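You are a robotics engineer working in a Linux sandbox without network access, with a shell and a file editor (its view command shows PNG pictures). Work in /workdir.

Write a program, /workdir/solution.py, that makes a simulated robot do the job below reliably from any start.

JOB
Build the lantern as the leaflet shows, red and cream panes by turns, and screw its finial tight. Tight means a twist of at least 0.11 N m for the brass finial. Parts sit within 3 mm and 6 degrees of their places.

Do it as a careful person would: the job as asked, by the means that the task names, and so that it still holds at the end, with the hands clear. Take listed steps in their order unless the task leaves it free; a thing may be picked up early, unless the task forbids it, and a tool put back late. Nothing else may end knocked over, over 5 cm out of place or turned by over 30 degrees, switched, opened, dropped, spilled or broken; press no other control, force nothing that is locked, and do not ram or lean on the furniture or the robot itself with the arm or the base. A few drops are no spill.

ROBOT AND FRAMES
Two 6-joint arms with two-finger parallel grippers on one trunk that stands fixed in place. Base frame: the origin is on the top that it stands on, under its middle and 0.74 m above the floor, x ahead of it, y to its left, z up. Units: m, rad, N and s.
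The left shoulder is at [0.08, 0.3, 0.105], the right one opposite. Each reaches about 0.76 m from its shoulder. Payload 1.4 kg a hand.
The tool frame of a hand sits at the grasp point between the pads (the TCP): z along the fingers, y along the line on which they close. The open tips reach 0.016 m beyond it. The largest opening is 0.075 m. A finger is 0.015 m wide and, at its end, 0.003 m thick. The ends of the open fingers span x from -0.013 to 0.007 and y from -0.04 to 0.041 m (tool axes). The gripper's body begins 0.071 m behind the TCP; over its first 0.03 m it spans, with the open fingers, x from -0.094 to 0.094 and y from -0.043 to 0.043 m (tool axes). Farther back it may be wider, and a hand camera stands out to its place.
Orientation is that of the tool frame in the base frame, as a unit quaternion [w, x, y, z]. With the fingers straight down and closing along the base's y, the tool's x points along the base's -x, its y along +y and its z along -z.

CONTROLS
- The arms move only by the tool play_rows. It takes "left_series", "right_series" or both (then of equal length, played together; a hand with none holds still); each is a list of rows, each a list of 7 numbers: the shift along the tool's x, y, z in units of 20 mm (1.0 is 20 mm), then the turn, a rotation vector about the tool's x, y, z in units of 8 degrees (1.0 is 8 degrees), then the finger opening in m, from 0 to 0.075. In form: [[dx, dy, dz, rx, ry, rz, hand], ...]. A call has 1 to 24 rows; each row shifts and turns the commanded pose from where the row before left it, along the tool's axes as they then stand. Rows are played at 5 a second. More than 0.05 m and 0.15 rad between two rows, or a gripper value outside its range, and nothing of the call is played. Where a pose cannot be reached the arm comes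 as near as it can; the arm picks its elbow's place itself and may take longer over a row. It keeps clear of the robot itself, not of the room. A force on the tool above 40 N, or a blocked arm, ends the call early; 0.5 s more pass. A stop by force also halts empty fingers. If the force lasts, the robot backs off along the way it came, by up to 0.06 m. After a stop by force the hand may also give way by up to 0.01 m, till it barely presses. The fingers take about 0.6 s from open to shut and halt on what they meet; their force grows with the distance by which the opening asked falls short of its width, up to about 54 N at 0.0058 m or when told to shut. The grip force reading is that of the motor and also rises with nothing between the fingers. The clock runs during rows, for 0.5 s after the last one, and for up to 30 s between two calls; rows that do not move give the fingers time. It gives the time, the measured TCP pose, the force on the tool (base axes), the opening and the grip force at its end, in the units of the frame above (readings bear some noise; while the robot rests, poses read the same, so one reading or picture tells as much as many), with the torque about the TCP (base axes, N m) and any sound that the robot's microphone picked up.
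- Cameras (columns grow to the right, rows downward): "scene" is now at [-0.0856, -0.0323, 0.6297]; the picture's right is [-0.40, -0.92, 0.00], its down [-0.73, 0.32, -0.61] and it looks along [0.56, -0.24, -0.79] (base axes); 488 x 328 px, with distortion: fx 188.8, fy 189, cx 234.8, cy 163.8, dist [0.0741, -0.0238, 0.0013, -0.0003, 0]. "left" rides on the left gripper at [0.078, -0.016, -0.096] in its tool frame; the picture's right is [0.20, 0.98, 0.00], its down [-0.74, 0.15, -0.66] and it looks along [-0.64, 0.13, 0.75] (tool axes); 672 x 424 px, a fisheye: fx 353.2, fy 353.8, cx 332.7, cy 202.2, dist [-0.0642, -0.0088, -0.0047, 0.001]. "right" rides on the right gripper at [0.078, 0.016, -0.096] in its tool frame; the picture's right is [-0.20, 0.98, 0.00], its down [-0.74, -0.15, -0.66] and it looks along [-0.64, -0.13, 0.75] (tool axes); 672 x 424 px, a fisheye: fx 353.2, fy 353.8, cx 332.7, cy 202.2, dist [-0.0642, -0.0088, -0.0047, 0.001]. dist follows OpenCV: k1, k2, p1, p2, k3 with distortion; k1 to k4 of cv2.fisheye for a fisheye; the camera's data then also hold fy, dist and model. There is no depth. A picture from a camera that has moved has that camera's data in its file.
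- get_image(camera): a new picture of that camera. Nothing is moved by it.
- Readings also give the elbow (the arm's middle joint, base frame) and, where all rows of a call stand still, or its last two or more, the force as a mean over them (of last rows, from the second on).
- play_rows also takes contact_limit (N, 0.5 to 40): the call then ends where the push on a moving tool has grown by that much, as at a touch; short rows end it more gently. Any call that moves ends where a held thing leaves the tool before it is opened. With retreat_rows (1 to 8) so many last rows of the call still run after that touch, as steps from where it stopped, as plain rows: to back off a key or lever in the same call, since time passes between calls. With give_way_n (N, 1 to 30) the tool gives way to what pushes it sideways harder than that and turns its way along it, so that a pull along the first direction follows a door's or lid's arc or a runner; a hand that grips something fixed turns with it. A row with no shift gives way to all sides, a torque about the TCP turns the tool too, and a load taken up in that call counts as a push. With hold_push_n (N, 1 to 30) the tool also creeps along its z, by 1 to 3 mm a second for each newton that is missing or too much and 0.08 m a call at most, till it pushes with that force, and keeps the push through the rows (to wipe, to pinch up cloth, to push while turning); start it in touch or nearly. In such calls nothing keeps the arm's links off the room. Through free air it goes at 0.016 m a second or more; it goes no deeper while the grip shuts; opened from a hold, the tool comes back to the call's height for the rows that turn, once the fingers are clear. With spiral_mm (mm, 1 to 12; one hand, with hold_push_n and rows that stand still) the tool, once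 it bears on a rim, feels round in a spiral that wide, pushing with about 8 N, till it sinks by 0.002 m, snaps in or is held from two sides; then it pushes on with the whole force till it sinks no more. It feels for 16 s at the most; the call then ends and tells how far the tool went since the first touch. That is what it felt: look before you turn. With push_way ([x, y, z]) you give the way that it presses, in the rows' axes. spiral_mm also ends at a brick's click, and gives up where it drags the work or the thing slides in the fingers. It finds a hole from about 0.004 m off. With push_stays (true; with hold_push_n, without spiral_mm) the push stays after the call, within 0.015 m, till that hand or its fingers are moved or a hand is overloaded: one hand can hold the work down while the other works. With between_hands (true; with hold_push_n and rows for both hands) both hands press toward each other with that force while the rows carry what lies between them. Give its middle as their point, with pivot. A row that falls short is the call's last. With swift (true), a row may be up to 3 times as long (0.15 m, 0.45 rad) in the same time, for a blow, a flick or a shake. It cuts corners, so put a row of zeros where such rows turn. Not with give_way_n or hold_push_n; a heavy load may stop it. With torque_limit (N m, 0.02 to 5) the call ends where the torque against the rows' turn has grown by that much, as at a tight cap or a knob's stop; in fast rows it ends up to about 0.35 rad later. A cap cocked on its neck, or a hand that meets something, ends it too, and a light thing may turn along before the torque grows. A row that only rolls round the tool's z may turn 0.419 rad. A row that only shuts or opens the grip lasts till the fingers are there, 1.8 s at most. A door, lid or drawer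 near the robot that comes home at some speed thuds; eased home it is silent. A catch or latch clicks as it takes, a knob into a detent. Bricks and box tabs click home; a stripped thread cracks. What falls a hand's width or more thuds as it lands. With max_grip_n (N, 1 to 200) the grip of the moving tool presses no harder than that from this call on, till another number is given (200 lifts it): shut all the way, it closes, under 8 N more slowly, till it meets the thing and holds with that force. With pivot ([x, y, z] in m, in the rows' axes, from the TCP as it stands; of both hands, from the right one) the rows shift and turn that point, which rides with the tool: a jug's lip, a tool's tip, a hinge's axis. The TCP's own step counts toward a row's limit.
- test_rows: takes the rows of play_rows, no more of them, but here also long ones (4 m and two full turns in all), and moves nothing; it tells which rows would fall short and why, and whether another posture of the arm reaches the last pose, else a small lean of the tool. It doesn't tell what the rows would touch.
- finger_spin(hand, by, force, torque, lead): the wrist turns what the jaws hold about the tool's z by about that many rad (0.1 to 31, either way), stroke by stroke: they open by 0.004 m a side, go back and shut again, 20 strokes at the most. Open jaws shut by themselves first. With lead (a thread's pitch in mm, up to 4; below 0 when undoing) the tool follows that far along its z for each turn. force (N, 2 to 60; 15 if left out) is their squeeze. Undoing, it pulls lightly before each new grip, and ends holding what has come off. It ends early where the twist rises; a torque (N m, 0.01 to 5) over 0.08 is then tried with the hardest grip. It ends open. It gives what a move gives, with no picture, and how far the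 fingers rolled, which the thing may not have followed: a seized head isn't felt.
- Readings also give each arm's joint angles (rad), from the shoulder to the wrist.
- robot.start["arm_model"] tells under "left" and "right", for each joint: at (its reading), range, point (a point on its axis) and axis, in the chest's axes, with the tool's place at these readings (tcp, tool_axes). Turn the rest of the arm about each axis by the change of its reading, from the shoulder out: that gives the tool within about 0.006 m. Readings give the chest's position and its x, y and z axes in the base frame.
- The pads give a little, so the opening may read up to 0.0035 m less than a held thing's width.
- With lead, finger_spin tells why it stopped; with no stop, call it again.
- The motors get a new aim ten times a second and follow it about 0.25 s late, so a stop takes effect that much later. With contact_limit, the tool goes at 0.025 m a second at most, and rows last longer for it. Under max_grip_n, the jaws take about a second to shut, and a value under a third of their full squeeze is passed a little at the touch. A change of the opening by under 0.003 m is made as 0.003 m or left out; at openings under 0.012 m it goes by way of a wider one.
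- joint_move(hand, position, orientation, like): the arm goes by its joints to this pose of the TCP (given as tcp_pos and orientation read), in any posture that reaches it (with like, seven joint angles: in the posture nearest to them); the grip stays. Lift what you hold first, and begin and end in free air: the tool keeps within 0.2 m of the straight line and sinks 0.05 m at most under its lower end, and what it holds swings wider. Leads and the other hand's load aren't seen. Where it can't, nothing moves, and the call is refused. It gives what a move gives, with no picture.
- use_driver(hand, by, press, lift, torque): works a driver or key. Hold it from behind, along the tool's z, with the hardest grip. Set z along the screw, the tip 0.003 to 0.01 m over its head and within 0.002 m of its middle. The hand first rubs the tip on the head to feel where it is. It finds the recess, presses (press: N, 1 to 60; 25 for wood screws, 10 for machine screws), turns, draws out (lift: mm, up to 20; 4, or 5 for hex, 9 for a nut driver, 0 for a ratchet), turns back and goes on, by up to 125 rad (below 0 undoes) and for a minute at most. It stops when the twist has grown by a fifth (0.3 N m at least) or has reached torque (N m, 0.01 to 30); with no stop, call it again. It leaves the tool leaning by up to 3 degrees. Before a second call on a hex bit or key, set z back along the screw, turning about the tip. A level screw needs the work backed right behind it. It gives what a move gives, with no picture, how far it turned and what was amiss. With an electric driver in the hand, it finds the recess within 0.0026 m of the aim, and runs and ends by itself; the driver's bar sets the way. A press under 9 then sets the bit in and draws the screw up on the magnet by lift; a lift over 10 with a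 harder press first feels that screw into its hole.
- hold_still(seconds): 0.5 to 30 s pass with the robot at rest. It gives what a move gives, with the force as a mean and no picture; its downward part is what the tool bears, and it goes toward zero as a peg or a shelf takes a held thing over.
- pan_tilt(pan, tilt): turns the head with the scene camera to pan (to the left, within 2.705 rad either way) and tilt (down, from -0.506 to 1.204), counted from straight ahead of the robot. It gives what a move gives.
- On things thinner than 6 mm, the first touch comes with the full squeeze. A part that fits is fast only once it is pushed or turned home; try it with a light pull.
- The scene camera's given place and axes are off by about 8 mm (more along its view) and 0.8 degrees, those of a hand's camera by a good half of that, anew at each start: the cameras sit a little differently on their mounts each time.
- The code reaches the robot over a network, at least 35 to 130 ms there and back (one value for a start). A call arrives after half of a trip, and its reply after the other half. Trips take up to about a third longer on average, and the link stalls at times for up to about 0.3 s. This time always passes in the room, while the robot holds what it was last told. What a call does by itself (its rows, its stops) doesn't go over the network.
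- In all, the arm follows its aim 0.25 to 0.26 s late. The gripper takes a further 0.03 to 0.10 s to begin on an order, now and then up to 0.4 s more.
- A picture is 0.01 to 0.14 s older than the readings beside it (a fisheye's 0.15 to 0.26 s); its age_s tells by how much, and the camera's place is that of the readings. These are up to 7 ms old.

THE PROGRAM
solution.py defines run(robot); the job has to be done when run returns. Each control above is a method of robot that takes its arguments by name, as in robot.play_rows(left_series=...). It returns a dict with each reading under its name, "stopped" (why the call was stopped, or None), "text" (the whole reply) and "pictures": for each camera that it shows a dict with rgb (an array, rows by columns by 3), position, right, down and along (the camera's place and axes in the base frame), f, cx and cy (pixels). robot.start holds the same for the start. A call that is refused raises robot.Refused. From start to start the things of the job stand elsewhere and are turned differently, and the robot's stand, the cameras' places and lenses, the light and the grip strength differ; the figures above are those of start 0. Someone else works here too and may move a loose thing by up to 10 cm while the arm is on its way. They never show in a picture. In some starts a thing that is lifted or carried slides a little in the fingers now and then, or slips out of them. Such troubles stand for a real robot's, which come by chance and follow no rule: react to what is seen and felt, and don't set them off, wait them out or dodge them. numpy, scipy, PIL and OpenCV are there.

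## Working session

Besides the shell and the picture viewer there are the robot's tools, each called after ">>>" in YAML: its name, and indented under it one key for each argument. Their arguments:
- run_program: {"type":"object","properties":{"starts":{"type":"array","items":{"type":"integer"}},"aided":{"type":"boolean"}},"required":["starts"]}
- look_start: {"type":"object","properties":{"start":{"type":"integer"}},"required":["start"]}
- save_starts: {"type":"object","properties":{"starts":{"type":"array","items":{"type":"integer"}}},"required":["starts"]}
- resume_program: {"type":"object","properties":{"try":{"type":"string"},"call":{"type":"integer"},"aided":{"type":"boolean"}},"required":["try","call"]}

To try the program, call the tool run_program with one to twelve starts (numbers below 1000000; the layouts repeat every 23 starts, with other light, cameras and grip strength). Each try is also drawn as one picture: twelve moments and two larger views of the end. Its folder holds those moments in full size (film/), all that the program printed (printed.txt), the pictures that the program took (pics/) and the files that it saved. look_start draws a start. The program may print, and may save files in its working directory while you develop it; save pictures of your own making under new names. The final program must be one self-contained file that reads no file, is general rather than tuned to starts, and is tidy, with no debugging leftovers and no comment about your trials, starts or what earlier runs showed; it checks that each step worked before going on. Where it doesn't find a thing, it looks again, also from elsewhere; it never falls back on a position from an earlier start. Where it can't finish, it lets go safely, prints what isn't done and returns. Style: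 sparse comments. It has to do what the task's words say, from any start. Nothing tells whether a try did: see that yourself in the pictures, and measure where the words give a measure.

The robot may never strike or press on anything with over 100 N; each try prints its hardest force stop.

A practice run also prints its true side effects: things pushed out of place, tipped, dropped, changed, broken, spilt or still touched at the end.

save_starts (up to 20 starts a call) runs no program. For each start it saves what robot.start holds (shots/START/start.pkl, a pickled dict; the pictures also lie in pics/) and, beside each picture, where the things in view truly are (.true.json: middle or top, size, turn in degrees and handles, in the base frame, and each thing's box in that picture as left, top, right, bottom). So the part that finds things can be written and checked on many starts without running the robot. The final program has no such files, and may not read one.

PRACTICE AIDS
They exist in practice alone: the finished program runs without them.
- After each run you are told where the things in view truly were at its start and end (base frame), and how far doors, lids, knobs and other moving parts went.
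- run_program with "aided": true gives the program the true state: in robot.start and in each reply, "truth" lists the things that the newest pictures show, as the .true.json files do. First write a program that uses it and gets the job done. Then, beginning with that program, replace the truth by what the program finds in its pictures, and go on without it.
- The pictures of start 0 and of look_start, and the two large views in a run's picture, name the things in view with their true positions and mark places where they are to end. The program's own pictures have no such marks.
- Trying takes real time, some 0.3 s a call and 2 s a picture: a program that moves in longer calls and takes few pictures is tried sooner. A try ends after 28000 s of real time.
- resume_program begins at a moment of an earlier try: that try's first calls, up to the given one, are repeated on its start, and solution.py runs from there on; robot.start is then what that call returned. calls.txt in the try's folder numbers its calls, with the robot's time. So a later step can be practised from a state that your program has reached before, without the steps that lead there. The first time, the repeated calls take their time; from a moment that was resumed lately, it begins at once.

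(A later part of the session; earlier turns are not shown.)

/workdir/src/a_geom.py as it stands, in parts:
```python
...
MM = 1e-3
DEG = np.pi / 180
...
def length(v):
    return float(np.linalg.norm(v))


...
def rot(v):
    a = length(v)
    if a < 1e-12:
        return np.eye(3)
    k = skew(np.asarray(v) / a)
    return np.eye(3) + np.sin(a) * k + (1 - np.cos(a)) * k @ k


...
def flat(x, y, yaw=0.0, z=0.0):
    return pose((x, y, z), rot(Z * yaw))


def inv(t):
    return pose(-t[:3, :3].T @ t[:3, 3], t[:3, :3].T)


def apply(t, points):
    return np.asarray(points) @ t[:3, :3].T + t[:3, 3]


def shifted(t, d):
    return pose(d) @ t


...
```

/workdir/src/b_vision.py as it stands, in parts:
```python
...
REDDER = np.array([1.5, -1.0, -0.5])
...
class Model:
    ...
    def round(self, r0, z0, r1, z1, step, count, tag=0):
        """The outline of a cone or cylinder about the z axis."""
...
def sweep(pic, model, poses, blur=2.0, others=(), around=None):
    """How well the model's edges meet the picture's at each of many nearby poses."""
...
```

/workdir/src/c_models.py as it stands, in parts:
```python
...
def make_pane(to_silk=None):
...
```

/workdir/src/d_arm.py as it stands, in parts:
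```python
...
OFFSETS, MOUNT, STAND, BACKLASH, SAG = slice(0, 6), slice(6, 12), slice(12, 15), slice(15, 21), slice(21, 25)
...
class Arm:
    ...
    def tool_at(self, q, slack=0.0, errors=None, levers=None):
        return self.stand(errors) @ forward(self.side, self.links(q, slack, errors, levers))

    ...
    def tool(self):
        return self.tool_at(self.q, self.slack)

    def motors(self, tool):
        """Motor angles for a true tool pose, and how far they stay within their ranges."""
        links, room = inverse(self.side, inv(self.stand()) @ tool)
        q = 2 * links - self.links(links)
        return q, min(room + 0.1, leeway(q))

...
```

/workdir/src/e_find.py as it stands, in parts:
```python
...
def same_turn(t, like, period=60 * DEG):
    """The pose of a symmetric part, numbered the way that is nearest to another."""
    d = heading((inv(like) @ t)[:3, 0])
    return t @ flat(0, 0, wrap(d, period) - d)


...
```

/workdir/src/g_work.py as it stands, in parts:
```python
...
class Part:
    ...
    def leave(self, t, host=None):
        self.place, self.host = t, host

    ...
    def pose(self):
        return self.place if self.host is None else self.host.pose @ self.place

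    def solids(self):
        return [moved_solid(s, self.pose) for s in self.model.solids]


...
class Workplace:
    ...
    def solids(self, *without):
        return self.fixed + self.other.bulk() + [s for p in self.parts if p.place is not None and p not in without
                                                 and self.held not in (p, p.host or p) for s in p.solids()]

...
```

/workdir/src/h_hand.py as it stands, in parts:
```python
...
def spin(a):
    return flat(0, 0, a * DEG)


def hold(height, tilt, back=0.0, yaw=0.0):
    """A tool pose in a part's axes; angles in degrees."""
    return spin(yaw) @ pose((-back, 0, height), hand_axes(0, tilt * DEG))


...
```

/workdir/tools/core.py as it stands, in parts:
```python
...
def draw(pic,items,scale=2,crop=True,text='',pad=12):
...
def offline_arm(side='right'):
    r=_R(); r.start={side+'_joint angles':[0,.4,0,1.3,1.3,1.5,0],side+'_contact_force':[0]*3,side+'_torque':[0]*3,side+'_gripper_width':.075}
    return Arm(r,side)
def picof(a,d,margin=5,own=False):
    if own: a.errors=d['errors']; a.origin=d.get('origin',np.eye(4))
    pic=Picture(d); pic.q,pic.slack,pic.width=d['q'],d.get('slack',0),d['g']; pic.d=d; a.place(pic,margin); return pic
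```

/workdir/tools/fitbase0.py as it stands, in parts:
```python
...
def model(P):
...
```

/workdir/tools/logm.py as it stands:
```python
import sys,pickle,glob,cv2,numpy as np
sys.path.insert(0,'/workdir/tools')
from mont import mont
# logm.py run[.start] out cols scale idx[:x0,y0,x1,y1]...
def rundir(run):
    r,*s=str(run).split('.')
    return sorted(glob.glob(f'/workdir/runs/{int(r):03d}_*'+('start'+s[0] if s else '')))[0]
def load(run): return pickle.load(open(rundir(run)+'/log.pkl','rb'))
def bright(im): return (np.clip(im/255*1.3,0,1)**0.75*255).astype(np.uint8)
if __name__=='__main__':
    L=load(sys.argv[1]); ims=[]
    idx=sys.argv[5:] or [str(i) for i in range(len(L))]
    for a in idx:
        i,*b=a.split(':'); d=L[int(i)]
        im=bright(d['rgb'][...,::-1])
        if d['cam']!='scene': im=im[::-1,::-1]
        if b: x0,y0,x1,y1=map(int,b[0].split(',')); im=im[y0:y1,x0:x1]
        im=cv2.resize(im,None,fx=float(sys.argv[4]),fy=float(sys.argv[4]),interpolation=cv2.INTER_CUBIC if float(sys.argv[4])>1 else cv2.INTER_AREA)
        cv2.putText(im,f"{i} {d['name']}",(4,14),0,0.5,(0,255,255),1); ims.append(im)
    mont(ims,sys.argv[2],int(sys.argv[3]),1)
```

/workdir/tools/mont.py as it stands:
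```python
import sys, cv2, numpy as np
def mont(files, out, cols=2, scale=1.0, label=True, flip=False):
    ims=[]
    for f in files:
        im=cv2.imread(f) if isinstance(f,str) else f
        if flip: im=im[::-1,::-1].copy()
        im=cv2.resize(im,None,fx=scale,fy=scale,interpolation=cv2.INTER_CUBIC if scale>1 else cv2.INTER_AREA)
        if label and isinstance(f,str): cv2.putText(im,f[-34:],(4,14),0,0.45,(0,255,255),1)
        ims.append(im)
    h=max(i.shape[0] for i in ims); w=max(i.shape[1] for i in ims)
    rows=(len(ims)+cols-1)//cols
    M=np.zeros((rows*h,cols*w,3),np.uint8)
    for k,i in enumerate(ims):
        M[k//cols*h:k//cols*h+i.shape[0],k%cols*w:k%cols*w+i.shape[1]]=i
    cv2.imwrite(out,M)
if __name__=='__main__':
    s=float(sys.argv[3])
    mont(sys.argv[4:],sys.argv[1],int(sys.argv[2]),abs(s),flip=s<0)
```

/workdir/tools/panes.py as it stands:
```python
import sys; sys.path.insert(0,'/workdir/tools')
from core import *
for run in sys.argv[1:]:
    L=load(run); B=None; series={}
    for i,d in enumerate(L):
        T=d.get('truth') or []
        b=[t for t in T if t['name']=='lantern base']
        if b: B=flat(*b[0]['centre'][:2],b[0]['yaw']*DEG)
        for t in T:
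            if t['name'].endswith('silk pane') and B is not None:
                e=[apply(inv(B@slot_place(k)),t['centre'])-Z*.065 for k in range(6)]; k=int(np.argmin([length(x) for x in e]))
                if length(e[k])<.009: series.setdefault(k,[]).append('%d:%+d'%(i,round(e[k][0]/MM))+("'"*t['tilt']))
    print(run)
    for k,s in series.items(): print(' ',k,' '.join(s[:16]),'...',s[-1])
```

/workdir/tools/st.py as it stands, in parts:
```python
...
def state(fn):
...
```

```bash
cd /workdir && sed -i "s/' '.join(s\[:16\]),'...',s\[-1\]/' '.join([s[0]]+[b for a,b in zip(s,s[1:]) if a.split(':')[1]!=b.split(':')[1]]),'...',s[-1]/" tools/panes.py && python3 tools/panes.py 034.11 034.5 034.7 034.2 034.3; cat runs/035*/trace.txt | cut -c1-200
```

```text
034.11
  2 68:-1 ... 121:-1
  0 73:+0 95:-1 116:+0 121:+0'' 122:+0 ... 122:+0
  4 78:+1 119:+0 ... 122:+0
  1 83:-2' 88:-1' 92:+0 121:-1' 122:+0 ... 122:+0
  3 88:-1' 92:+1' 93:+0 95:+1 116:+0 121:+0' 122:-1 ... 122:-1
  5 96:-1 116:+0 120:+1 ... 122:+1
034.5
  5 68:+0 72:-1 116:+0 ... 119:+0
  3 73:+0 ... 120:+0
  1 78:-4'''' ... 120:-4''''
  4 83:+2' 88:+1 93:+0 ... 120:+0
  0 88:+1'' 99:-1 ... 120:-1
  2 94:+0 ... 120:+0
034.7
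  0 68:-1' 73:+0 94:+1 ... 125:+1
  4 73:+3'''' 94:+4'''' ... 125:+4''''
  2 78:+1 82:+0 83:+1 93:+0 94:+3'''' 95:-1 ... 125:-1
  5 83:+3'''' 94:+4'''' ... 124:+4''''
  1 88:-4'''' ... 125:-4''''
  3 95:+1' 107:-1 ... 125:-1
034.2
  5 68:+4'''' ... 90:+4''''
  3 73:+4'''' ... 90:+4''''
  1 78:+3'' 88:+3''' ... 90:+3'''
  4 83:+4'''' ... 90:+4''''
  0 88:-4'''' ... 90:-4''''
034.3
  5 68:-1' 73:+0 112:-3'''' 117:-4'''' 118:-3'''' ... 119:-3''''
  3 73:+4''' 78:+4'''' 113:+3'''' 115:+4'''' 116:+3'''' 117:+4'''' 118:+5''''''' 119:+4''''''' ... 119:+4'''''''
  1 78:-4'''' 116:-5'''' 117:-3''''' 118:-5''''''' 119:-4''''''' ... 119:-4'''''''
  4 83:-1' 88:+0 113:-3'''' 118:-4'''' ... 119:-4''''
  0 88:-1 112:-3'''' 117:-4'''' 118:-4''''' 119:-4'''' ... 119:-4''''
  2 93:+0 112:-4'''' 113:-5'''' 115:-4'''' 117:-5'''' 118:-5''''''' ... 118:-5'''''''
down tcp [  0.1   3.1 121. ] y [ 1.    -0.002 -0.   ] [(array([ 0. , -0.1, 65. ]), 0)] 0.0041 [-1.3 -0.1  0.9] t448 c310
relaxed tcp [  0.3   3.  121.3] y [ 1.    -0.002  0.002] [(array([ 0. , -0.1, 65. ]), 0)] 0.0041 [ 0.4 -0.4 -0.5] t450 c313
9 tcp [ -0.1   3.4 120.7] y [ 1.    -0.001 -0.   ] [(array([-0.7, -0.8, 65. ]), 0)] 0.0081 [0.6 0.2 0.2] t452 c315
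9 later tcp [ -0.1   3.4 120.7] y [ 1.    -0.001 -0.   ] [(array([-0.7, -0.8, 65. ]), 0)] 0.0081 [0.7 1.3 0.5] t455 c317
13 tcp [  0.    3.1 121.3] y [ 1.    -0.002  0.001] [(array([-0.7, -0.8, 65. ]), 0)] 0.0129 [-0.9  0.2 -1. ] t456 c319
17 tcp [  0.4   3.2 121.3] y [ 1.    -0.001  0.002] [(array([-0.7, -0.8, 65. ]), 0)] 0.017 [-0.4  0.6 -0.1] t458 c321
22 tcp [  0.    3.1 121.3] y [ 1.    -0.002  0.001] [(array([-0.7, -0.8, 65. ]), 0)] 0.0222 [-0.7  0.2 -0.5] t460 c323
22 later tcp [  0.    3.1 121.3] y [ 1.    -0.002  0.001] [(array([-0.7, -0.8, 65. ]), 0)] 0.0222 [-1.1  0.1 -0.8] t462 c325
shut tcp [  0.3   3.  121.6] y [ 1.    -0.002  0.002] [(array([ 0. , -0.1, 65. ]), 0)] 0.0044 [-1.  -1.   0.1] t465 c327
22 at once tcp [  0.3   3.  121.6] y [ 1.    -0.002  0.002] [(array([-3.6, -0.6, 65. ]), 4)] 0.0215 [-1.1 -1.2 -0.2] t467 c329
later tcp [  0.3   3.  121.6] y [ 1.    -0.002  0.002] [(array([-3.6, -0.6, 65. ]), 4)] 0.0215 [-0.5  0.5 -0.7] t470 c331
shut tcp [  0.3   3.  121.6] y [ 1.    -0.002  0.002] [(array([ 0. , -0.1, 65. ]), 0)] 0.0048 [-0.4 -0.2  0.9] t473 c333
22 at once tcp [  0.3   3.  121.6] y [ 1.    -0.002  0.002] [(array([ 1.4, -0.2, 65. ]), 1)] 0.0218 [-0.5 -0.2  0.1] t475 c335
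later tcp [  0.3   3.  121.6] y [ 1.    -0.002  0.002] [(array([ 1.4, -0.2, 65. ]), 1)] 0.0218 [-0.8 -0.6  0. ] t477 c337
shut tcp [  0.7   2.8 122.1] y [ 1.    -0.002  0.004] [(array([ 0. , -0.1, 65. ]), 0)] 0.0048 [-0.5 -0.4  0.5] t480 c339
22 at once tcp [  0.7   2.8 122.1] y [ 1.    -0.002  0.004] [(array([-0.7, -0.8, 65. ]), 1)] 0.0218 [-0.5  0.3  0.2] t482 c341
later tcp [  0.7   2.8 122.1] y [ 1.    -0.002  0.004] [(array([-0.7, -0.8, 65. ]), 1)] 0.0218 [-0.5  1.2 -0.6] t485 c343
up tcp [  1.6   2.6 135.3] y [ 1.    -0.002  0.009] [(array([-0.7, -0.8, 65. ]), 1)] 0.0218 [-2.6 -1.4 -2. ] t486 c345
up tcp [  1.1   3.  146.2] y [ 1.    -0.002  0.006] [(array([-0.7, -0.8, 65. ]), 1)] 0.0218 [-2.7 -1.  -1.7] t488 c347
up tcp [  0.4   3.2 159.5] y [ 0.999 -0.     0.036] [(array([-0.7, -0.8, 65. ]), 1)] 0.0218 [-0.9  1.  -1.4] t490 c349
```

```bash
cd /workdir && head -32 runs/034_start11/trace.txt | cut -c1-150; grep -h "lower" runs/034_start{2,3,5,7}/trace.txt | awk '{print}' | grep -v True | cut -c1-100 | head -70
```

```text
TAKE candle [ 434.2 -594.9] tilt 16 h 0.040 t78 c43
  see 18 [ 0.8  0.2  0.4 -0.1  0.3  0.4] 0.53/111 true-est [ 2.   4.7 -0.3] tilt 0/0.1
  see 19 [ 0.4  0.5  0.7 -0.2 -0.2  0.1] 0.55/111 true-est [ 1.7  4.1 -1. ] tilt 0/0.3
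  held 20 [ 1.  -0.3 -0.6  0.1  0.7  0. ] 0.60/72 used true-est [0.8 4.9 0.8] tilt 0/0.9
  taken  0.0372 16.9
 PUT t116 c66
  lantern 21 [ 1.  -0.5  0.5 -0.2 -0.   0. ] 0.92/268 true-est [-0.   3.4 -0.5]
  held 21 [-0.2  0.1  0.   0.1  1.   0. ] 0.65/71 kept true-est [-0.6  0.9  1. ] tilt 1/0.8
  lantern 22 [-0.7  0.6 -0.5  0.2  0.1 -0.1] 0.93/270 true-est [0.7 3.  0.1]
  lower [ 0.4 -1.6 12. ] -> [ 0.1 -1.7 12. ] False F 0.1 t132 c79
  lower [ 0.9 -0.9 12.7] -> [ 0.3 -0.1  7.8] False F 0.6 t142 c90
  lower [ 1.2 -3.6 12.7] -> [ 1.  -2.8 10.9] False F 0.3 t150 c99
  lower [ 0.2  0.5 12.4] -> [ 0.3  2.  10.1] False F 0.1 t157 c107
  lower [ 1.7 -2.  12.5] -> [ 1.6 -1.8 12. ] False F -1.1 t166 c117
  lower [-0.4 -2.6 12.3] -> [-0.8 -0.7  5.8] False F 1.1 t178 c132
  lower [ 1.9  0.8 12.6] -> [1.5 2.2 9.5] False F 2.9 t193 c149
  lower [-0.1 -1.  13.2] -> [-0.2 -0.3  3.7] True F -0.4 t204 c162
  lower [-0.5 -0.1 -0.9] -> [-0.5 -0.7 -0.7] False F 4.9 t208 c165
  lantern 23 [ 0.7 -0.3  0.2 -0.  -0.1 -0. ] 0.87/315 true-est [ 0.   3.1 -0.1]
  DONE  true-est [-1.  1.  0.] tilt 0/0.0
TAKE base [ 232.  -320.1] tilt 4 h 0.038 t215 c170
  see 24 [-0.3  1.  -0.5  0.1 -0.   0.3] 0.90/279 true-est [ 0.5 -0.9  0.5] tilt 0/0.1
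  see 25 [ 0.1 -0.2  0.2 -0.1 -0.1 -0. ] 0.84/256 true-est [ 0.3 -0.7  0.2] tilt 0/0.1
  held 26 [-0.2  0.8 -0.3  0.1  0.  -0. ] 0.74/278 used true-est [ 1.1 -0.1 -1.5] tilt 1/0.8
  taken  0.0456 34.4
  see 27 [ 1.  -0.2  0.7  0.  -0.2 -0.1] 0.93/284 true-est [ 0.2  0.2 -0.6] tilt 0/0.2
TAKE post [ 207.4 -126.7] tilt 14 h 0.133 t248 c190
  see 28 [ 0.   2.2 -0.2  0.4 -0.3  0. ] 0.65/113 true-est [-0.  -1.1  0.3] tilt 0/0.5
  see 29 [-0.7 -1.4 -0.1 -0.5  0.4 -0. ] 0.71/113 true-est [ 0.1 -0.4  0.4] tilt 0/0.2
  held 30 [-0.1  0.2 -0.2 -0.2  0.  -0. ] 0.74/86 used true-est [-0.7 -0.8  0.6] tilt 0/0.6
  taken  0.0118 46.1
 PUT t268 c203
  lower [ 0.5  0.3 -0.1] -> [ 0.2  0.3 -0.3] False F 3.8 t113 c71
  lower [ 0.2  0.4 -0.9] -> [-0.2 -0.4 -0.3] False F 2.9 t182 c125
  lower [ 0.2 -0.  -1. ] -> [-0.  -0.6 -1.1] False F 3.4 t221 c156
  lower [-0.7  0.2  0. ] -> [-0.9  0.3  0.8] False F 2.9 t263 c192
  lower [-0.1  0.5 -1.1] -> [-0.4 -0.9 -0.4] False F 3.7 t302 c222
  lower [ 0.2  0.1 -0.3] -> [-0.3  0.1 -1. ] False F 2.5 t346 c261
  lower [-0.3 -0.4  0.3] -> [-0.2 -0.3  0.8] False F 2.8 t396 c304
  lower [-0.6  0.1 -0.3] -> [-0.4 -0.1 -0.1] False F 2.6 t448 c345
  lower [-0.3  1.1 -0.1] -> [-0.1  1.  -0.1] False F 1.7 t498 c386
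  lower [-1.6 -0.8 16.6] -> [-1.2 -0.1 16.1] False F 3.6 t542 c417
  lower [0.3 0.2 2.8] -> [0.  0.  3.4] False F 1.9 t556 c432
  lower [-0.9 -0.3 16.3] -> [ 0.3 -0.2 11.2] False F 2.7 t604 c470
  lower [-1.1 -0.7 15.2] -> [ 0.  -0.2 11.6] False F 2.8 t609 c475
  lower [-0.3 -0.4 16.2] -> [ 0.6  0.1 12. ] False F 2.2 t614 c481
  lower [-1.5  1.2 16.1] -> [-0.5  1.3 11.5] False F 2.6 t621 c489
  lower [-0.9 -1.5 -0.5] -> [-1.4 -1.6 -1.2] False F 3.2 t634 c503
  lower [ 0.2 -0.6  2.4] -> [-0.4 -1.   3. ] False F 4.2 t686 c544
  lower [ 0.2  0.2 -0.8] -> [ 0.3  0.3 -1.3] False F 2.5 t111 c69
  lower [-0.1  0.3 -0.8] -> [-0.1  1.1 -2.7] False F 2.7 t180 c121
  lower [-0.7  0.6  0.2] -> [-0.4  0.5 -2.1] False F 2.1 t227 c161
  lower [-0.7  1.2 -0.1] -> [-0.7  1.3 -0.9] False F 1.9 t268 c197
  lower [ 0.   0.6 -1. ] -> [ 0.2  1.  -2.1] False F 2.3 t318 c240
  lower [-0.2  0.5 -0.2] -> [ 0.2  0.1 -1.3] False F 0.9 t363 c281
  lower [ 0.2 -0.4  0.8] -> [ 0.2 -0.4  0.5] False F 1.5 t409 c318
  lower [-0.1  0.5  1.7] -> [-0.3  0.5  0.5] False F 2.9 t465 c364
  lower [0.3 1.3 0.4] -> [ 0.7  1.2 -0.3] False F 3.6 t506 c398
  lower [-0.1  0.9  1.6] -> [-0.4  0.7  1.5] False F 3.1 t552 c430
  lower [ 0.5 -0.  -0.5] -> [ 0.5  0.3 -2. ] False F 2.6 t608 c475
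  lower [-0.   1.2  0.5] -> [ 0.3  0.6 -1.3] False F 3.5 t655 c510
  lower [ 0.8 -0.2 15. ] -> [ 0.   0.6 11.4] False F 3.7 t705 c553
  lower [ 0.5 -0.1  0.1] -> [ 0.7 -0.1 -1.7] False F 3.6 t719 c569
  lower [ 0.6 -1.9  0.8] -> [ 0.6 -3.3  0.1] False F 0.9 t762 c601
  lower [-0.7 -0.1 -0.5] -> [-1.1  0.3 -0.7] False F 2.0 t117 c75
  lower [-0.5  0.2  0.5] -> [-0.4 -0.2  0.5] False F 3.1 t188 c132
  lower [-0.8  1.3 -1.2] -> [-0.4  1.5 -1.7] False F 2.8 t225 c165
  lower [-0.4 -0.3 -0.2] -> [-0.5 -0.6 -0.6] False F 3.0 t270 c204
  lower [-0.6 -0.2 -1.3] -> [-1.  -0.6 -1.3] False F 2.6 t312 c240
  lower [-0.  -0.5 -0.3] -> [-0.4 -0.7 -1.1] False F 2.8 t358 c277
  lower [-0.3 -0.5 -0.6] -> [-0.3 -0.1 -0.9] False F 3.4 t406 c315
  lower [-0.3 -0.3  0.6] -> [-1.  -0.2 -0.4] False F 3.1 t456 c348
  lower [-0.1  0.4 -0.3] -> [-0.3  0.5 -0.5] False F 2.5 t498 c383
  lower [-0.4  0.8  0.2] -> [-0.4  0.7  0.2] False F 1.1 t559 c432
  lower [-0.7 -0.2 14.6] -> [-0.4 -0.  10.7] False F 2.8 t607 c469
  lower [-0.3 -0.2 16.1] -> [ 0.2  0.1 10. ] False F 2.6 t612 c475
  lower [-1.  -1.9 16.3] -> [ 0.1 -1.6 10. ] False F 3.5 t618 c482
  lower [-1.1  0.7 14.8] -> [-0.3  0.2 10. ] False F 2.4 t624 c488
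  lower [-2.2 -0.7 16.3] -> [-2.2 -1.3 11. ] False F 2.6 t630 c496
  lower [-0.4  1.2 14.5] -> [-0.   0.5 10.3] False F 2.2 t645 c514
  lower [ 0.2 -1.3 14.3] -> [ 1.4 -1.4 10.4] False F 2.2 t652 c522
  lower [ 0.4 -2.6 -0.5] -> [ 1.1 -2.8 -2.7] False F 2.9 t665 c536
  lower [-1.   1.2 -0.8] -> [-1.5  0.2 -1.7] False F 2.7 t710 c567
  lower [ 0.6 -0.5 14.9] -> [-0.5  0.3  9.9] False F 3.2 t756 c604
  lower [ 1.1 -0.3 14.5] -> [0.3 0.6 9.8] False F 4.0 t763 c613
  lower [ 1.3 -2.3 16.4] -> [ 0.3 -2.2  9. ] False F 3.2 t772 c624
  lower [ 1.1  0.2 16.7] -> [-0.7  0.9 11.1] False F 2.3 t782 c636
  lower [ 2.1 -1.  15.9] -> [ 0.1 -0.4  9.8] False F 3.9 t791 c647
  lower [ 0.2 -1.1 15.9] -> [-1.  -0.5 11.1] False F 3.3 t801 c659
  lower [ 2.1  0.6 16.7] -> [-0.3  0.7 10. ] False F 2.6 t809 c669
  lower [ 1.9 -2.7 15.3] -> [-0.  -1.4  8.4] False F 2.3 t818 c680
  lower [-1.1 -1.4 -0. ] -> [-0.9 -2.1 -2.6] False F 3.5 t839 c704
  lower [ 0.1 -0.6  0.8] -> [ 0.5 -3.3  0.9] False F 0.5 t882 c736
  lower [ 0.2 -0.  -0.6] -> [ 0.3 -0.7 -0.8] False F 3.1 t127 c74
  lower [ 0.3 -0.8 -1.4] -> [-0.1 -0.7 -1.6] False F 2.0 t197 c125
  lower [-0.2 -0.2 -0.2] -> [-0.2  0.5 -1. ] False F 2.3 t242 c162
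  lower [ 0.  -0.1 -1.1] -> [-0.2  0.7 -2. ] False F 2.6 t285 c198
  lower [-0.4 -0.1 -0.5] -> [-0.4  0.  -0.8] False F 1.9 t326 c233
  lower [ 0.  -1.2 -0.2] -> [-0.  -0.8 -0.8] False F 2.8 t370 c271
  lower [-0.1  0.  -0.2] -> [ 0.2  0.3 -0.6] False F 3.8 t419 c310
  lower [-0.6 -0.   1.6] -> [-0.2 -0.1  1.4] False F 1.2 t470 c348
  lower [ 0.3 -0.1 -0.4] -> [ 0.3 -0.1 -0.6] False F 1.7 t519 c387
```

```bash
cd /workdir && cat > tools/reach.py <<'E'
import sys; sys.path.insert(0,'/workdir/tools')
from st import *
for run in ['034_start2','034_start3','034_start5','034_start7','034_start8','034_start11']:
    fs=sorted(glob.glob('/workdir/runs/%s/state_c*.pkl'%run),key=lambda f:int(f.split('_c')[-1][:-4])); w=state(fs[0]); a=w.arm
    p=max(w.panes,key=lambda p:p.pose[0,3]); print(run,p.pose[:3,3],'offs',(a.errors[OFFSETS]/DEG).round(1),'stand',(a.errors[STAND]/[MM,DEG,DEG]).round(1))
    for dy in (0,.05):
        t=shifted(p.pose,Y*(dy if 'start11' not in run else dy+.1))
        for h in (.122,.116):
            print('  dy',dy,'h',h,[ (tl,round(max(a.motors(shifted(t@spin(s)@hold(h,tl,.004,90),Z*.017))[1] for s in (0,180))/DEG,1)) for tl in (15,20,25,30,35,45,55,65)])
E
python3 tools/reach.py
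```

```text
034_start2 [ 0.4676 -0.3715  0.003 ] offs [ 0.   0.   0.4 -3.6 -3.   0.3] stand [-0.7 -0.6 -0.5]
  dy 0 h 0.122 [(15, np.float64(-4.9)), (20, np.float64(-3.9)), (25, np.float64(-3.1)), (30, np.float64(-2.6)), (35, np.float64(-2.3)), (45, np.float64(-2.8)), (55, np.float64(-5.3)), (65, np.float64(-11.5))]
  dy 0 h 0.116 [(15, np.float64(-3.2)), (20, np.float64(-2.2)), (25, np.float64(-1.5)), (30, np.float64(-1.0)), (35, np.float64(-0.7)), (45, np.float64(-1.3)), (55, np.float64(-3.9)), (65, np.float64(-10.1))]
  dy 0.05 h 0.122 [(15, np.float64(-6.2)), (20, np.float64(-6.5)), (25, np.float64(-6.9)), (30, np.float64(-7.7)), (35, np.float64(-8.8)), (45, np.float64(-12.2)), (55, np.float64(-17.9)), (65, np.float64(-27.6))]
  dy 0.05 h 0.116 [(15, np.float64(-4.5)), (20, np.float64(-4.8)), (25, np.float64(-5.2)), (30, np.float64(-6.0)), (35, np.float64(-7.1)), (45, np.float64(-10.5)), (55, np.float64(-16.4)), (65, np.float64(-26.1))]
034_start3 [ 0.444  -0.3846  0.003 ] offs [ 0.  -0.1  0.2  1.9  0.5 -0.4] stand [-0.9  0.1 -0.4]
  dy 0 h 0.122 [(15, np.float64(3.6)), (20, np.float64(4.5)), (25, np.float64(5.3)), (30, np.float64(5.8)), (35, np.float64(6.0)), (45, np.float64(5.4)), (55, np.float64(2.8)), (65, np.float64(-3.5))]
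  dy 0 h 0.116 [(15, np.float64(5.2)), (20, np.float64(6.1)), (25, np.float64(6.8)), (30, np.float64(7.3)), (35, np.float64(7.5)), (45, np.float64(6.9)), (55, np.float64(4.2)), (65, np.float64(-2.1))]
  dy 0.05 h 0.122 [(15, np.float64(2.3)), (20, np.float64(2.1)), (25, np.float64(1.6)), (30, np.float64(0.9)), (35, np.float64(-0.2)), (45, np.float64(-3.6)), (55, np.float64(-9.4)), (65, np.float64(-18.9))]
  dy 0.05 h 0.116 [(15, np.float64(3.9)), (20, np.float64(3.6)), (25, np.float64(3.2)), (30, np.float64(2.4)), (35, np.float64(1.3)), (45, np.float64(-2.1)), (55, np.float64(-7.9)), (65, np.float64(-17.5))]
034_start5 [ 0.4537 -0.3762  0.003 ] offs [ 0.   0.1  0.4 -0.5 -1.5  1.7] stand [-1.3 -0.2 -0.8]
  dy 0 h 0.122 [(15, np.float64(0.1)), (20, np.float64(1.0)), (25, np.float64(1.8)), (30, np.float64(2.2)), (35, np.float64(2.5)), (45, np.float64(1.9)), (55, np.float64(-0.7)), (65, np.float64(-6.9))]
  dy 0 h 0.116 [(15, np.float64(1.7)), (20, np.float64(2.6)), (25, np.float64(3.3)), (30, np.float64(3.8)), (35, np.float64(4.0)), (45, np.float64(3.4)), (55, np.float64(0.7)), (65, np.float64(-5.6))]
  dy 0.05 h 0.122 [(15, np.float64(-1.3)), (20, np.float64(-1.5)), (25, np.float64(-2.0)), (30, np.float64(-2.7)), (35, np.float64(-3.8)), (45, np.float64(-7.2)), (55, np.float64(-13.0)), (65, np.float64(-22.5))]
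  dy 0.05 h 0.116 [(15, np.float64(0.4)), (20, np.float64(0.1)), (25, np.float64(-0.4)), (30, np.float64(-1.1)), (35, np.float64(-2.2)), (45, np.float64(-5.7)), (55, np.float64(-11.5)), (65, np.float64(-21.0))]
034_start7 [ 0.4511 -0.3787  0.003 ] offs [ 0.   0.4  0.4  0.1 -0.5  3.1] stand [-1.3  0.1 -1. ]
  dy 0 h 0.122 [(15, np.float64(0.6)), (20, np.float64(1.5)), (25, np.float64(2.2)), (30, np.float64(2.6)), (35, np.float64(2.8)), (45, np.float64(2.1)), (55, np.float64(-0.6)), (65, np.float64(-7.0))]
  dy 0 h 0.116 [(15, np.float64(2.2)), (20, np.float64(3.1)), (25, np.float64(3.8)), (30, np.float64(4.2)), (35, np.float64(4.3)), (45, np.float64(3.6)), (55, np.float64(0.9)), (65, np.float64(-5.6))]
  dy 0.05 h 0.122 [(15, np.float64(-0.8)), (20, np.float64(-1.0)), (25, np.float64(-1.5)), (30, np.float64(-2.3)), (35, np.float64(-3.4)), (45, np.float64(-6.9)), (55, np.float64(-12.8)), (65, np.float64(-22.4))]
  dy 0.05 h 0.116 [(15, np.float64(0.9)), (20, np.float64(0.6)), (25, np.float64(0.1)), (30, np.float64(-0.7)), (35, np.float64(-1.9)), (45, np.float64(-5.4)), (55, np.float64(-11.3)), (65, np.float64(-20.9))]
034_start8 [ 0.4466 -0.375   0.003 ] offs [ 0.   0.1  0.5  1.4 -2.9 -2.1] stand [-0.6 -0.2 -0.6]
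  dy 0 h 0.122 [(15, np.float64(3.3)), (20, np.float64(4.2)), (25, np.float64(4.8)), (30, np.float64(5.3)), (35, np.float64(5.5)), (45, np.float64(4.8)), (55, np.float64(2.1)), (65, np.float64(-4.3))]
  dy 0 h 0.116 [(15, np.float64(4.9)), (20, np.float64(5.7)), (25, np.float64(6.4)), (30, np.float64(6.8)), (35, np.float64(7.0)), (45, np.float64(6.2)), (55, np.float64(3.5)), (65, np.float64(-2.9))]
  dy 0.05 h 0.122 [(15, np.float64(1.8)), (20, np.float64(1.6)), (25, np.float64(1.1)), (30, np.float64(0.3)), (35, np.float64(-0.8)), (45, np.float64(-4.3)), (55, np.float64(-10.1)), (65, np.float64(-19.6))]
  dy 0.05 h 0.116 [(15, np.float64(3.4)), (20, np.float64(3.1)), (25, np.float64(2.6)), (30, np.float64(1.8)), (35, np.float64(0.7)), (45, np.float64(-2.8)), (55, np.float64(-8.6)), (65, np.float64(-18.2))]
034_start11 [ 0.4493 -0.4869  0.003 ] offs [ 0.   0.3  0.4 -0.3  0.9 -3.1] stand [-0.2  0.  -1. ]
  dy 0 h 0.122 [(15, np.float64(0.8)), (20, np.float64(1.8)), (25, np.float64(2.6)), (30, np.float64(3.2)), (35, np.float64(3.5)), (45, np.float64(3.2)), (55, np.float64(0.8)), (65, np.float64(-5.1))]
  dy 0 h 0.116 [(15, np.float64(2.4)), (20, np.float64(3.4)), (25, np.float64(4.2)), (30, np.float64(4.7)), (35, np.float64(5.0)), (45, np.float64(4.6)), (55, np.float64(2.2)), (65, np.float64(-3.7))]
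  dy 0.05 h 0.122 [(15, np.float64(-0.4)), (20, np.float64(-0.6)), (25, np.float64(-0.9)), (30, np.float64(-1.6)), (35, np.float64(-2.6)), (45, np.float64(-5.8)), (55, np.float64(-11.3)), (65, np.float64(-20.6))]
  dy 0.05 h 0.116 [(15, np.float64(1.2)), (20, np.float64(1.0)), (25, np.float64(0.6)), (30, np.float64(-0.0)), (35, np.float64(-1.0)), (45, np.float64(-4.2)), (55, np.float64(-9.8)), (65, np.float64(-19.2))]
```

```bash
cd /workdir && cat runs/034_start8/trace.txt | head -12 | cut -c1-150; python3 - <<'E'
import sys; sys.path.insert(0,'tools')
from core import *
L=load('034.8')
for i,d in enumerate(L):
    if i>15: print(i,d['name'],d.get('time'),[(t['name'],t['centre'],t['yaw']) for t in d['truth'] if t['name'] in('lantern base','lantern roof','brass finial') or 'candle' in t['name']])
R=pickle.load(open(rundir('034.8')+'/rec.pkl','rb'))
for r in R[-12:]: print(r['name'],r['t'],r['tool'][:3,3],r['extra'])
E
sed -n 45,60p runs/034_start8/calls.txt; ls runs/034_start8/film; cat start0/*.txt 2>/dev/null | head -30
```

```text
TAKE candle [ 169.1 -299.3] tilt 8 h 0.040 t73 c42
  see 18 [ 0.  -0.7 -0.   0.  -0.2 -0. ] 0.86/119 true-est [ 7.9 -2.9  0.1] tilt 0/0.4
  see 19 [-0.2 -0.4  0.1 -0.2 -0.2  0. ] 0.66/116 true-est [ 8.3 -2.5 -0. ] tilt 0/0.3
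  held 20 [ 0.1  0.2  0.1  0.  -0.1 -0. ] 0.67/75 used true-est [ 7.6 -3.1 -0.1] tilt 0/0.2
  taken  0.037 18.1
 PUT t98 c51
  lantern 21 [-1.9 -0.9 -0.4 -0.  -0.1  0. ] 0.02/270 true-est [-90.  -25.6   0. ]
  DONE the base is not where it was true-est [10.  -6.6 18. ] tilt 1/0.0
Traceback (most recent call last):
  File "solution.py", line 2083, in probe
    NAME[0]=step.__name__; save(w,'state_c%d.pkl'%CALLS[0]); step(*args); done+=1
                                                             ~~~~^^^^^^^
16 survey 70.3 [('lantern base', [0.288, -0.211, 0.016], 72.0), ('electric candle', [0.177, -0.303, 0.033], 80.0), ('lantern roof', [0.414, 0.037, 0.034], 11.0), ('brass finial', [0.237, -0.494, 0.012], -103.0)]
17 survey 73.3 [('lantern base', [0.288, -0.211, 0.016], 72.0), ('electric candle', [0.177, -0.303, 0.033], 80.0), ('lantern roof', [0.414, 0.037, 0.034], 11.0), ('brass finial', [0.237, -0.494, 0.012], -103.0)]
18 take candle 88.5 [('lantern base', [0.288, -0.211, 0.016], 72.0), ('electric candle', [0.177, -0.303, 0.033], 80.0), ('lantern roof', [0.414, 0.037, 0.034], 11.0), ('brass finial', [0.237, -0.494, 0.012], -103.0)]
19 take candle 92.3 [('lantern base', [0.288, -0.211, 0.016], 72.0), ('electric candle', [0.177, -0.303, 0.033], 80.0), ('lantern roof', [0.414, 0.037, 0.034], 11.0), ('brass finial', [0.237, -0.494, 0.012], -103.0)]
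20 take candle 97.8 [('lantern base', [0.288, -0.211, 0.016], 72.0), ('electric candle', [0.177, -0.304, 0.048], 80.0), ('lantern roof', [0.414, 0.037, 0.034], 11.0), ('brass finial', [0.237, -0.494, 0.012], -103.0)]
21 put candle 101.7 [('lantern base', [0.288, -0.211, 0.016], 72.0), ('electric candle', [0.388, -0.192, 0.069], 77.0), ('lantern roof', [0.414, 0.037, 0.034], 11.0), ('brass finial', [0.237, -0.494, 0.012], -103.0)]
22 put candle None [('lantern base', [0.288, -0.211, 0.016], 72.0), ('electric candle', [0.388, -0.192, 0.069], 77.0), ('lantern roof', [0.414, 0.037, 0.034], 11.0), ('brass finial', [0.237, -0.494, 0.012], -103.0)]
23 put candle 101.7 [('lantern base', [0.288, -0.211, 0.016], 72.0), ('electric candle', [0.388, -0.192, 0.069], 77.0), ('lantern roof', [0.414, 0.037, 0.034], 11.0), ('brass finial', [0.237, -0.494, 0.012], -103.0)]
survey 61.6 [ 0.3775 -0.189   0.0958] []
survey 64.3 [ 0.353  -0.1936  0.0931] []
survey 67.1 [ 0.3269 -0.2014  0.0736] []
survey 70.3 [ 0.3521 -0.1898  0.0926] []
survey 73.3 [ 0.372  -0.1481  0.0873] []
take candle 88.5 [ 0.1704 -0.2975  0.0753] []
take candle 89.5 [ 0.1702 -0.2976  0.0754] []
take candle 91.3 [ 0.1692 -0.3003  0.042 ] []
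take candle 92.3 [ 0.1702 -0.3     0.0412] []
take candle 95.4 [ 0.1702 -0.3001  0.0412] []
take candle 97.8 [ 0.17   -0.3001  0.0561] []
put candle 101.7 [ 0.3791 -0.1855  0.0773] []
45 89.5 s joint_move
46 91.3 s play_rows
47 92.3 s play_rows
48 92.4 s get_image
49 95.4 s play_rows
50 97.8 s play_rows
51 97.9 s get_image
52 101.7 s play_rows
53 101.8 s get_image
54 102.0 s get_image
55 102.1 s get_image
00_0s.png
01_5s.png
02_18s.png
03_23s.png
04_34s.png
05_41s.png
06_67s.png
07_73s.png
08_89s.png
09_95s.png
10_102s.png
11_102s.png
```

View /workdir/runs/034_start8/film.png

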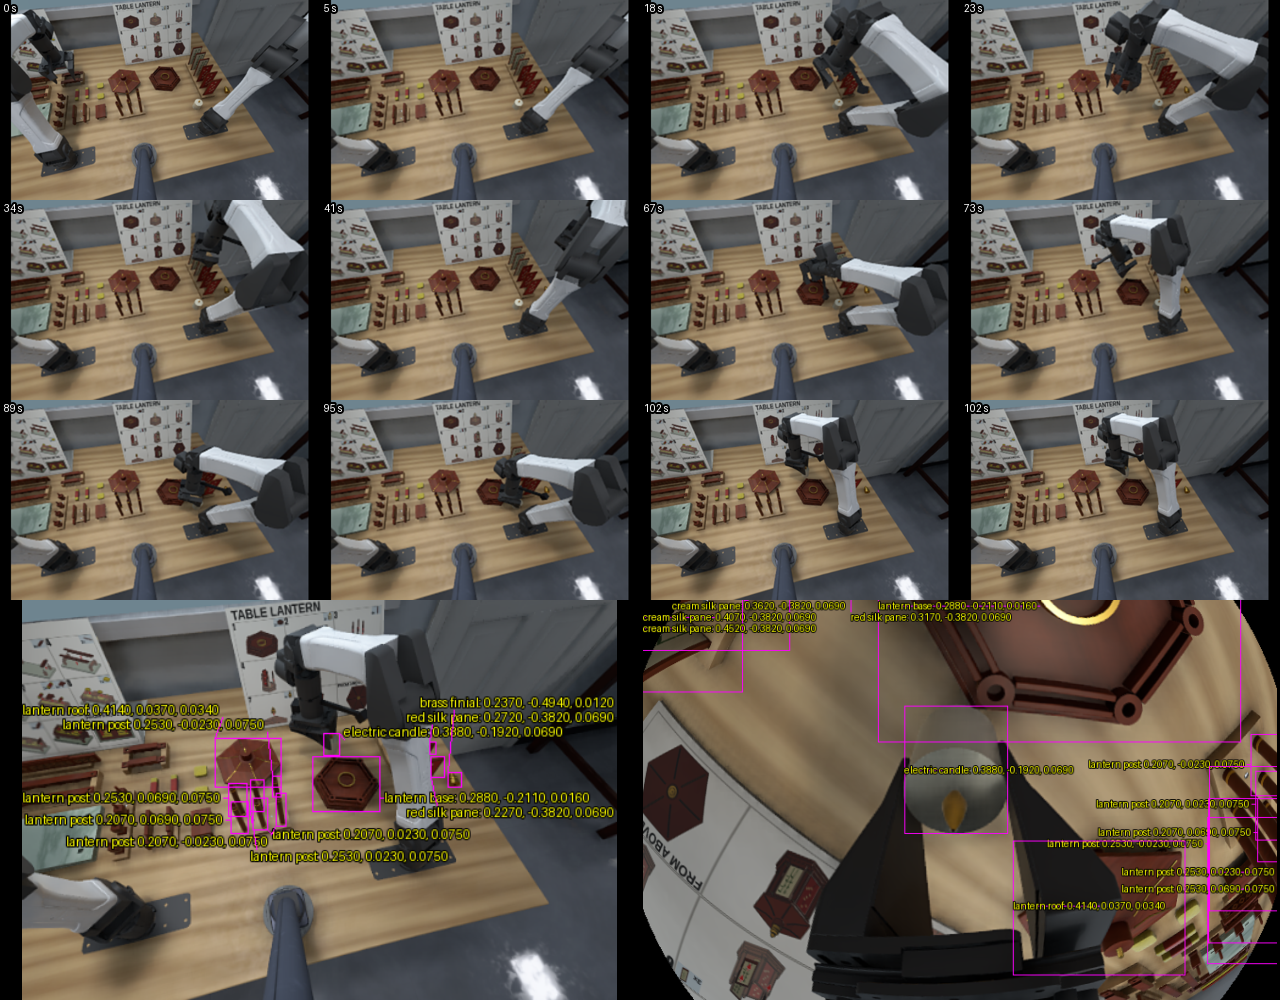

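```bash
cd /workdir && python3 - <<'E'
import sys; sys.path.insert(0,'tools')
from core import *
L=load('034.8')
for i,d in enumerate(L[:18]):
    print(i,d.get('time'),[(t['centre'],t['yaw']) for t in d['truth'] if t['name'] in('lantern base',)], offline_arm().tool_at(d['q'],0,d['errors'])[:3,3])
E
```

```text
0 12.9 [([0.386, -0.192, 0.016], 71.0)] [ 0.1548 -0.4159  0.1961]
1 15.2 [([0.386, -0.192, 0.016], 71.0)] [ 0.2053 -0.3395  0.1957]
2 17.5 [([0.386, -0.192, 0.016], 71.0)] [ 0.2014 -0.2472  0.1946]
3 19.8 [([0.386, -0.192, 0.016], 71.0)] [ 0.1465 -0.1781  0.1973]
4 23.4 [([0.386, -0.192, 0.016], 71.0)] [ 0.2032 -0.0956  0.2059]
5 25.7 [([0.386, -0.192, 0.016], 71.0)] [ 0.294  -0.2137  0.2023]
6 28.0 [([0.386, -0.192, 0.016], 71.0)] [ 0.3019 -0.3645  0.2068]
7 33.5 [([0.386, -0.192, 0.016], 71.0)] [ 0.302  -0.3647  0.2057]
8 35.8 [([0.386, -0.192, 0.016], 71.0)] [ 0.2188 -0.4908  0.2057]
9 38.1 [([0.386, -0.192, 0.016], 71.0)] [ 0.0833 -0.5498  0.2041]
10 40.9 [([0.386, -0.192, 0.016], 71.0)] [ 0.2898 -0.5752  0.2036]
11 43.2 [([0.386, -0.192, 0.016], 71.0)] [ 0.3967 -0.4202  0.204 ]
12 45.7 [([0.386, -0.192, 0.016], 71.0)] [ 0.4071 -0.2024  0.206 ]
13 61.6 [([0.386, -0.192, 0.016], 71.0)] [ 0.3773 -0.1885  0.0954]
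14 64.3 [([0.288, -0.211, 0.016], 72.0)] [ 0.3533 -0.1944  0.0934]
15 67.1 [([0.288, -0.211, 0.016], 72.0)] [ 0.327  -0.2017  0.0739]
16 70.3 [([0.288, -0.211, 0.016], 72.0)] [ 0.3523 -0.1902  0.0924]
17 73.3 [([0.288, -0.211, 0.016], 72.0)] [ 0.3719 -0.1476  0.087 ]
```

```bash
cd /workdir && cat > tools/slant.py <<'E'
import sys; sys.path.insert(0,'/workdir/tools')
from st import *
RED=make_pane(REDDER)
def slant(w,pane,pics):
    angles=np.arange(-4.5,4.6,.5)*DEG
    sc=sum(sweep(p,pane.model,[pane.pose@pose(r=rot(Y*a)) for a in angles],2.0,w.solids(pane)) for p in pics)
    return angles[sc.argmax()]/DEG,sc.max(),sc[7:12].max()
for run in ['034_start5','034_start7','034_start3','034_start11']:
    fs=sorted(glob.glob('/workdir/runs/%s/state_c*.pkl'%run),key=lambda f:int(f.split('_c')[-1][:-4])); w=state(fs[14]); L=pickle.load(open('/workdir/runs/%s/log.pkl'%run,'rb'))
    for i,d in enumerate(L):
        if d['name']=='install' or (d['name']=='put pane' and L[i+1]['name']!='put pane'):
            p=picof(offline_arm(),d,4,own=True); w.base.leave(d['fits'][-1]['pose']); out=[]
            b=[t for t in d['truth'] if t['name']=='lantern base'][0]; B=same_turn(flat(*b['centre'][:2],b['yaw']*DEG),w.base.pose)
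            for pane in w.panes:
                T=B@pane.place; u=[apply(inv(T),t['centre']) for t in d['truth'] if t['name'].endswith('silk pane')]; u=[x for x in u if length(x-Z*.065)<.009]
                if d['name']!='install' and length((pane.pose[:3,3]-p.tool[:3,3])[:2])>.03: continue
                out.append('%s true %s est %.1f (%.2f/%.2f)'%('R' if pane.model.marks[0,9]>1 else 'C',round(u[0][0]/.065/DEG) if u else '?',*slant(w,pane,[p])))
            print(run[9:],i,' | '.join(out))
E
python3 tools/slant.py
```

```text
5 68 R true 0 est 3.5 (0.31/0.17)
5 73 R true 0 est 3.0 (0.25/0.21)
5 78 R true -4 est -3.5 (0.38/0.05)
5 83 C true -2 est -1.0 (0.21/0.21)
5 88 C true 1 est -0.5 (0.09/0.09)
5 94 C true 0 est 0.0 (0.30/0.30)
5 95 R true 0 est 3.0 (0.54/0.53) | R true 0 est 0.5 (0.47/0.47) | R true -4 est -4.5 (0.00/0.00) | C true 0 est 0.5 (0.89/0.89) | C true 1 est 1.5 (0.24/0.14) | C true 0 est -3.0 (0.33/-0.01)
7 68 R true -1 est -0.5 (0.30/0.30)
7 73 R true -3 est -3.5 (0.35/-0.04)
7 78 R true 1 est 3.0 (0.25/0.15)
7 83 C true -3 est -3.5 (0.37/-0.03)
7 88 C true -4 est 3.5 (0.14/0.03)
7 95 C true -1 est -1.0 (0.34/0.34)
7 96 R true 1 est 0.5 (0.58/0.58) | R true -3 est -3.5 (0.74/0.05) | R true -1 est -4.5 (0.00/0.00) | C true -4 est -2.5 (0.87/0.67) | C true -3 est -4.0 (0.21/-0.04) | C true -1 est -2.5 (0.21/0.19)
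3 68 R true -1 est -1.0 (0.30/0.30)
3 73 R true -3 est -3.0 (0.29/-0.02)
3 78 R true -3 est -3.5 (0.28/0.04)
3 83 C true 1 est 1.0 (0.10/0.10)
3 88 C true 0 est 3.0 (0.20/-0.04)
3 93 C true 0 est 0.0 (0.37/0.37)
3 94 R true 0 est 0.0 (0.65/0.65) | R true -3 est -3.5 (0.73/0.07) | R true -3 est -4.5 (0.00/0.00) | C true 0 est 0.0 (0.86/0.86) | C true 0 est -2.5 (0.26/0.10) | C true 0 est -3.0 (0.28/0.03)
11 68 R true -1 est 0.0 (0.30/0.30)
11 73 R true 0 est 0.0 (0.28/0.28)
11 78 R true 1 est 3.5 (0.21/0.12)
11 83 C true 1 est 3.0 (0.08/0.06)
11 88 C true -1 est 3.0 (0.17/0.03)
11 96 C true 0 est 0.0 (0.39/0.39)
11 97 R true -1 est 0.0 (0.71/0.71) | R true 1 est 0.5 (0.46/0.46) | R true 1 est -4.5 (0.00/0.00) | C true 0 est 0.0 (0.70/0.70) | C true 1 est -0.5 (0.35/0.35) | C true 0 est -2.5 (0.36/0.09)
```

```bash
cd /workdir && python3 - <<'E'
import sys; sys.path.insert(0,'tools')
from core import *
L=load('035'); M=load('034.5')
ims=[draw(picof(offline_arm(),d,4,own=True),[],1.2,False,t) for d,t in ((L[7],'upright'),(L[9],'-4'),(M[83],'83 cream'),(M[88],'88'),(M[94],'94'),(M[95],'95'))]
mont(ims,'view/a.png',2,1)
E
```

```text
(no output)
```

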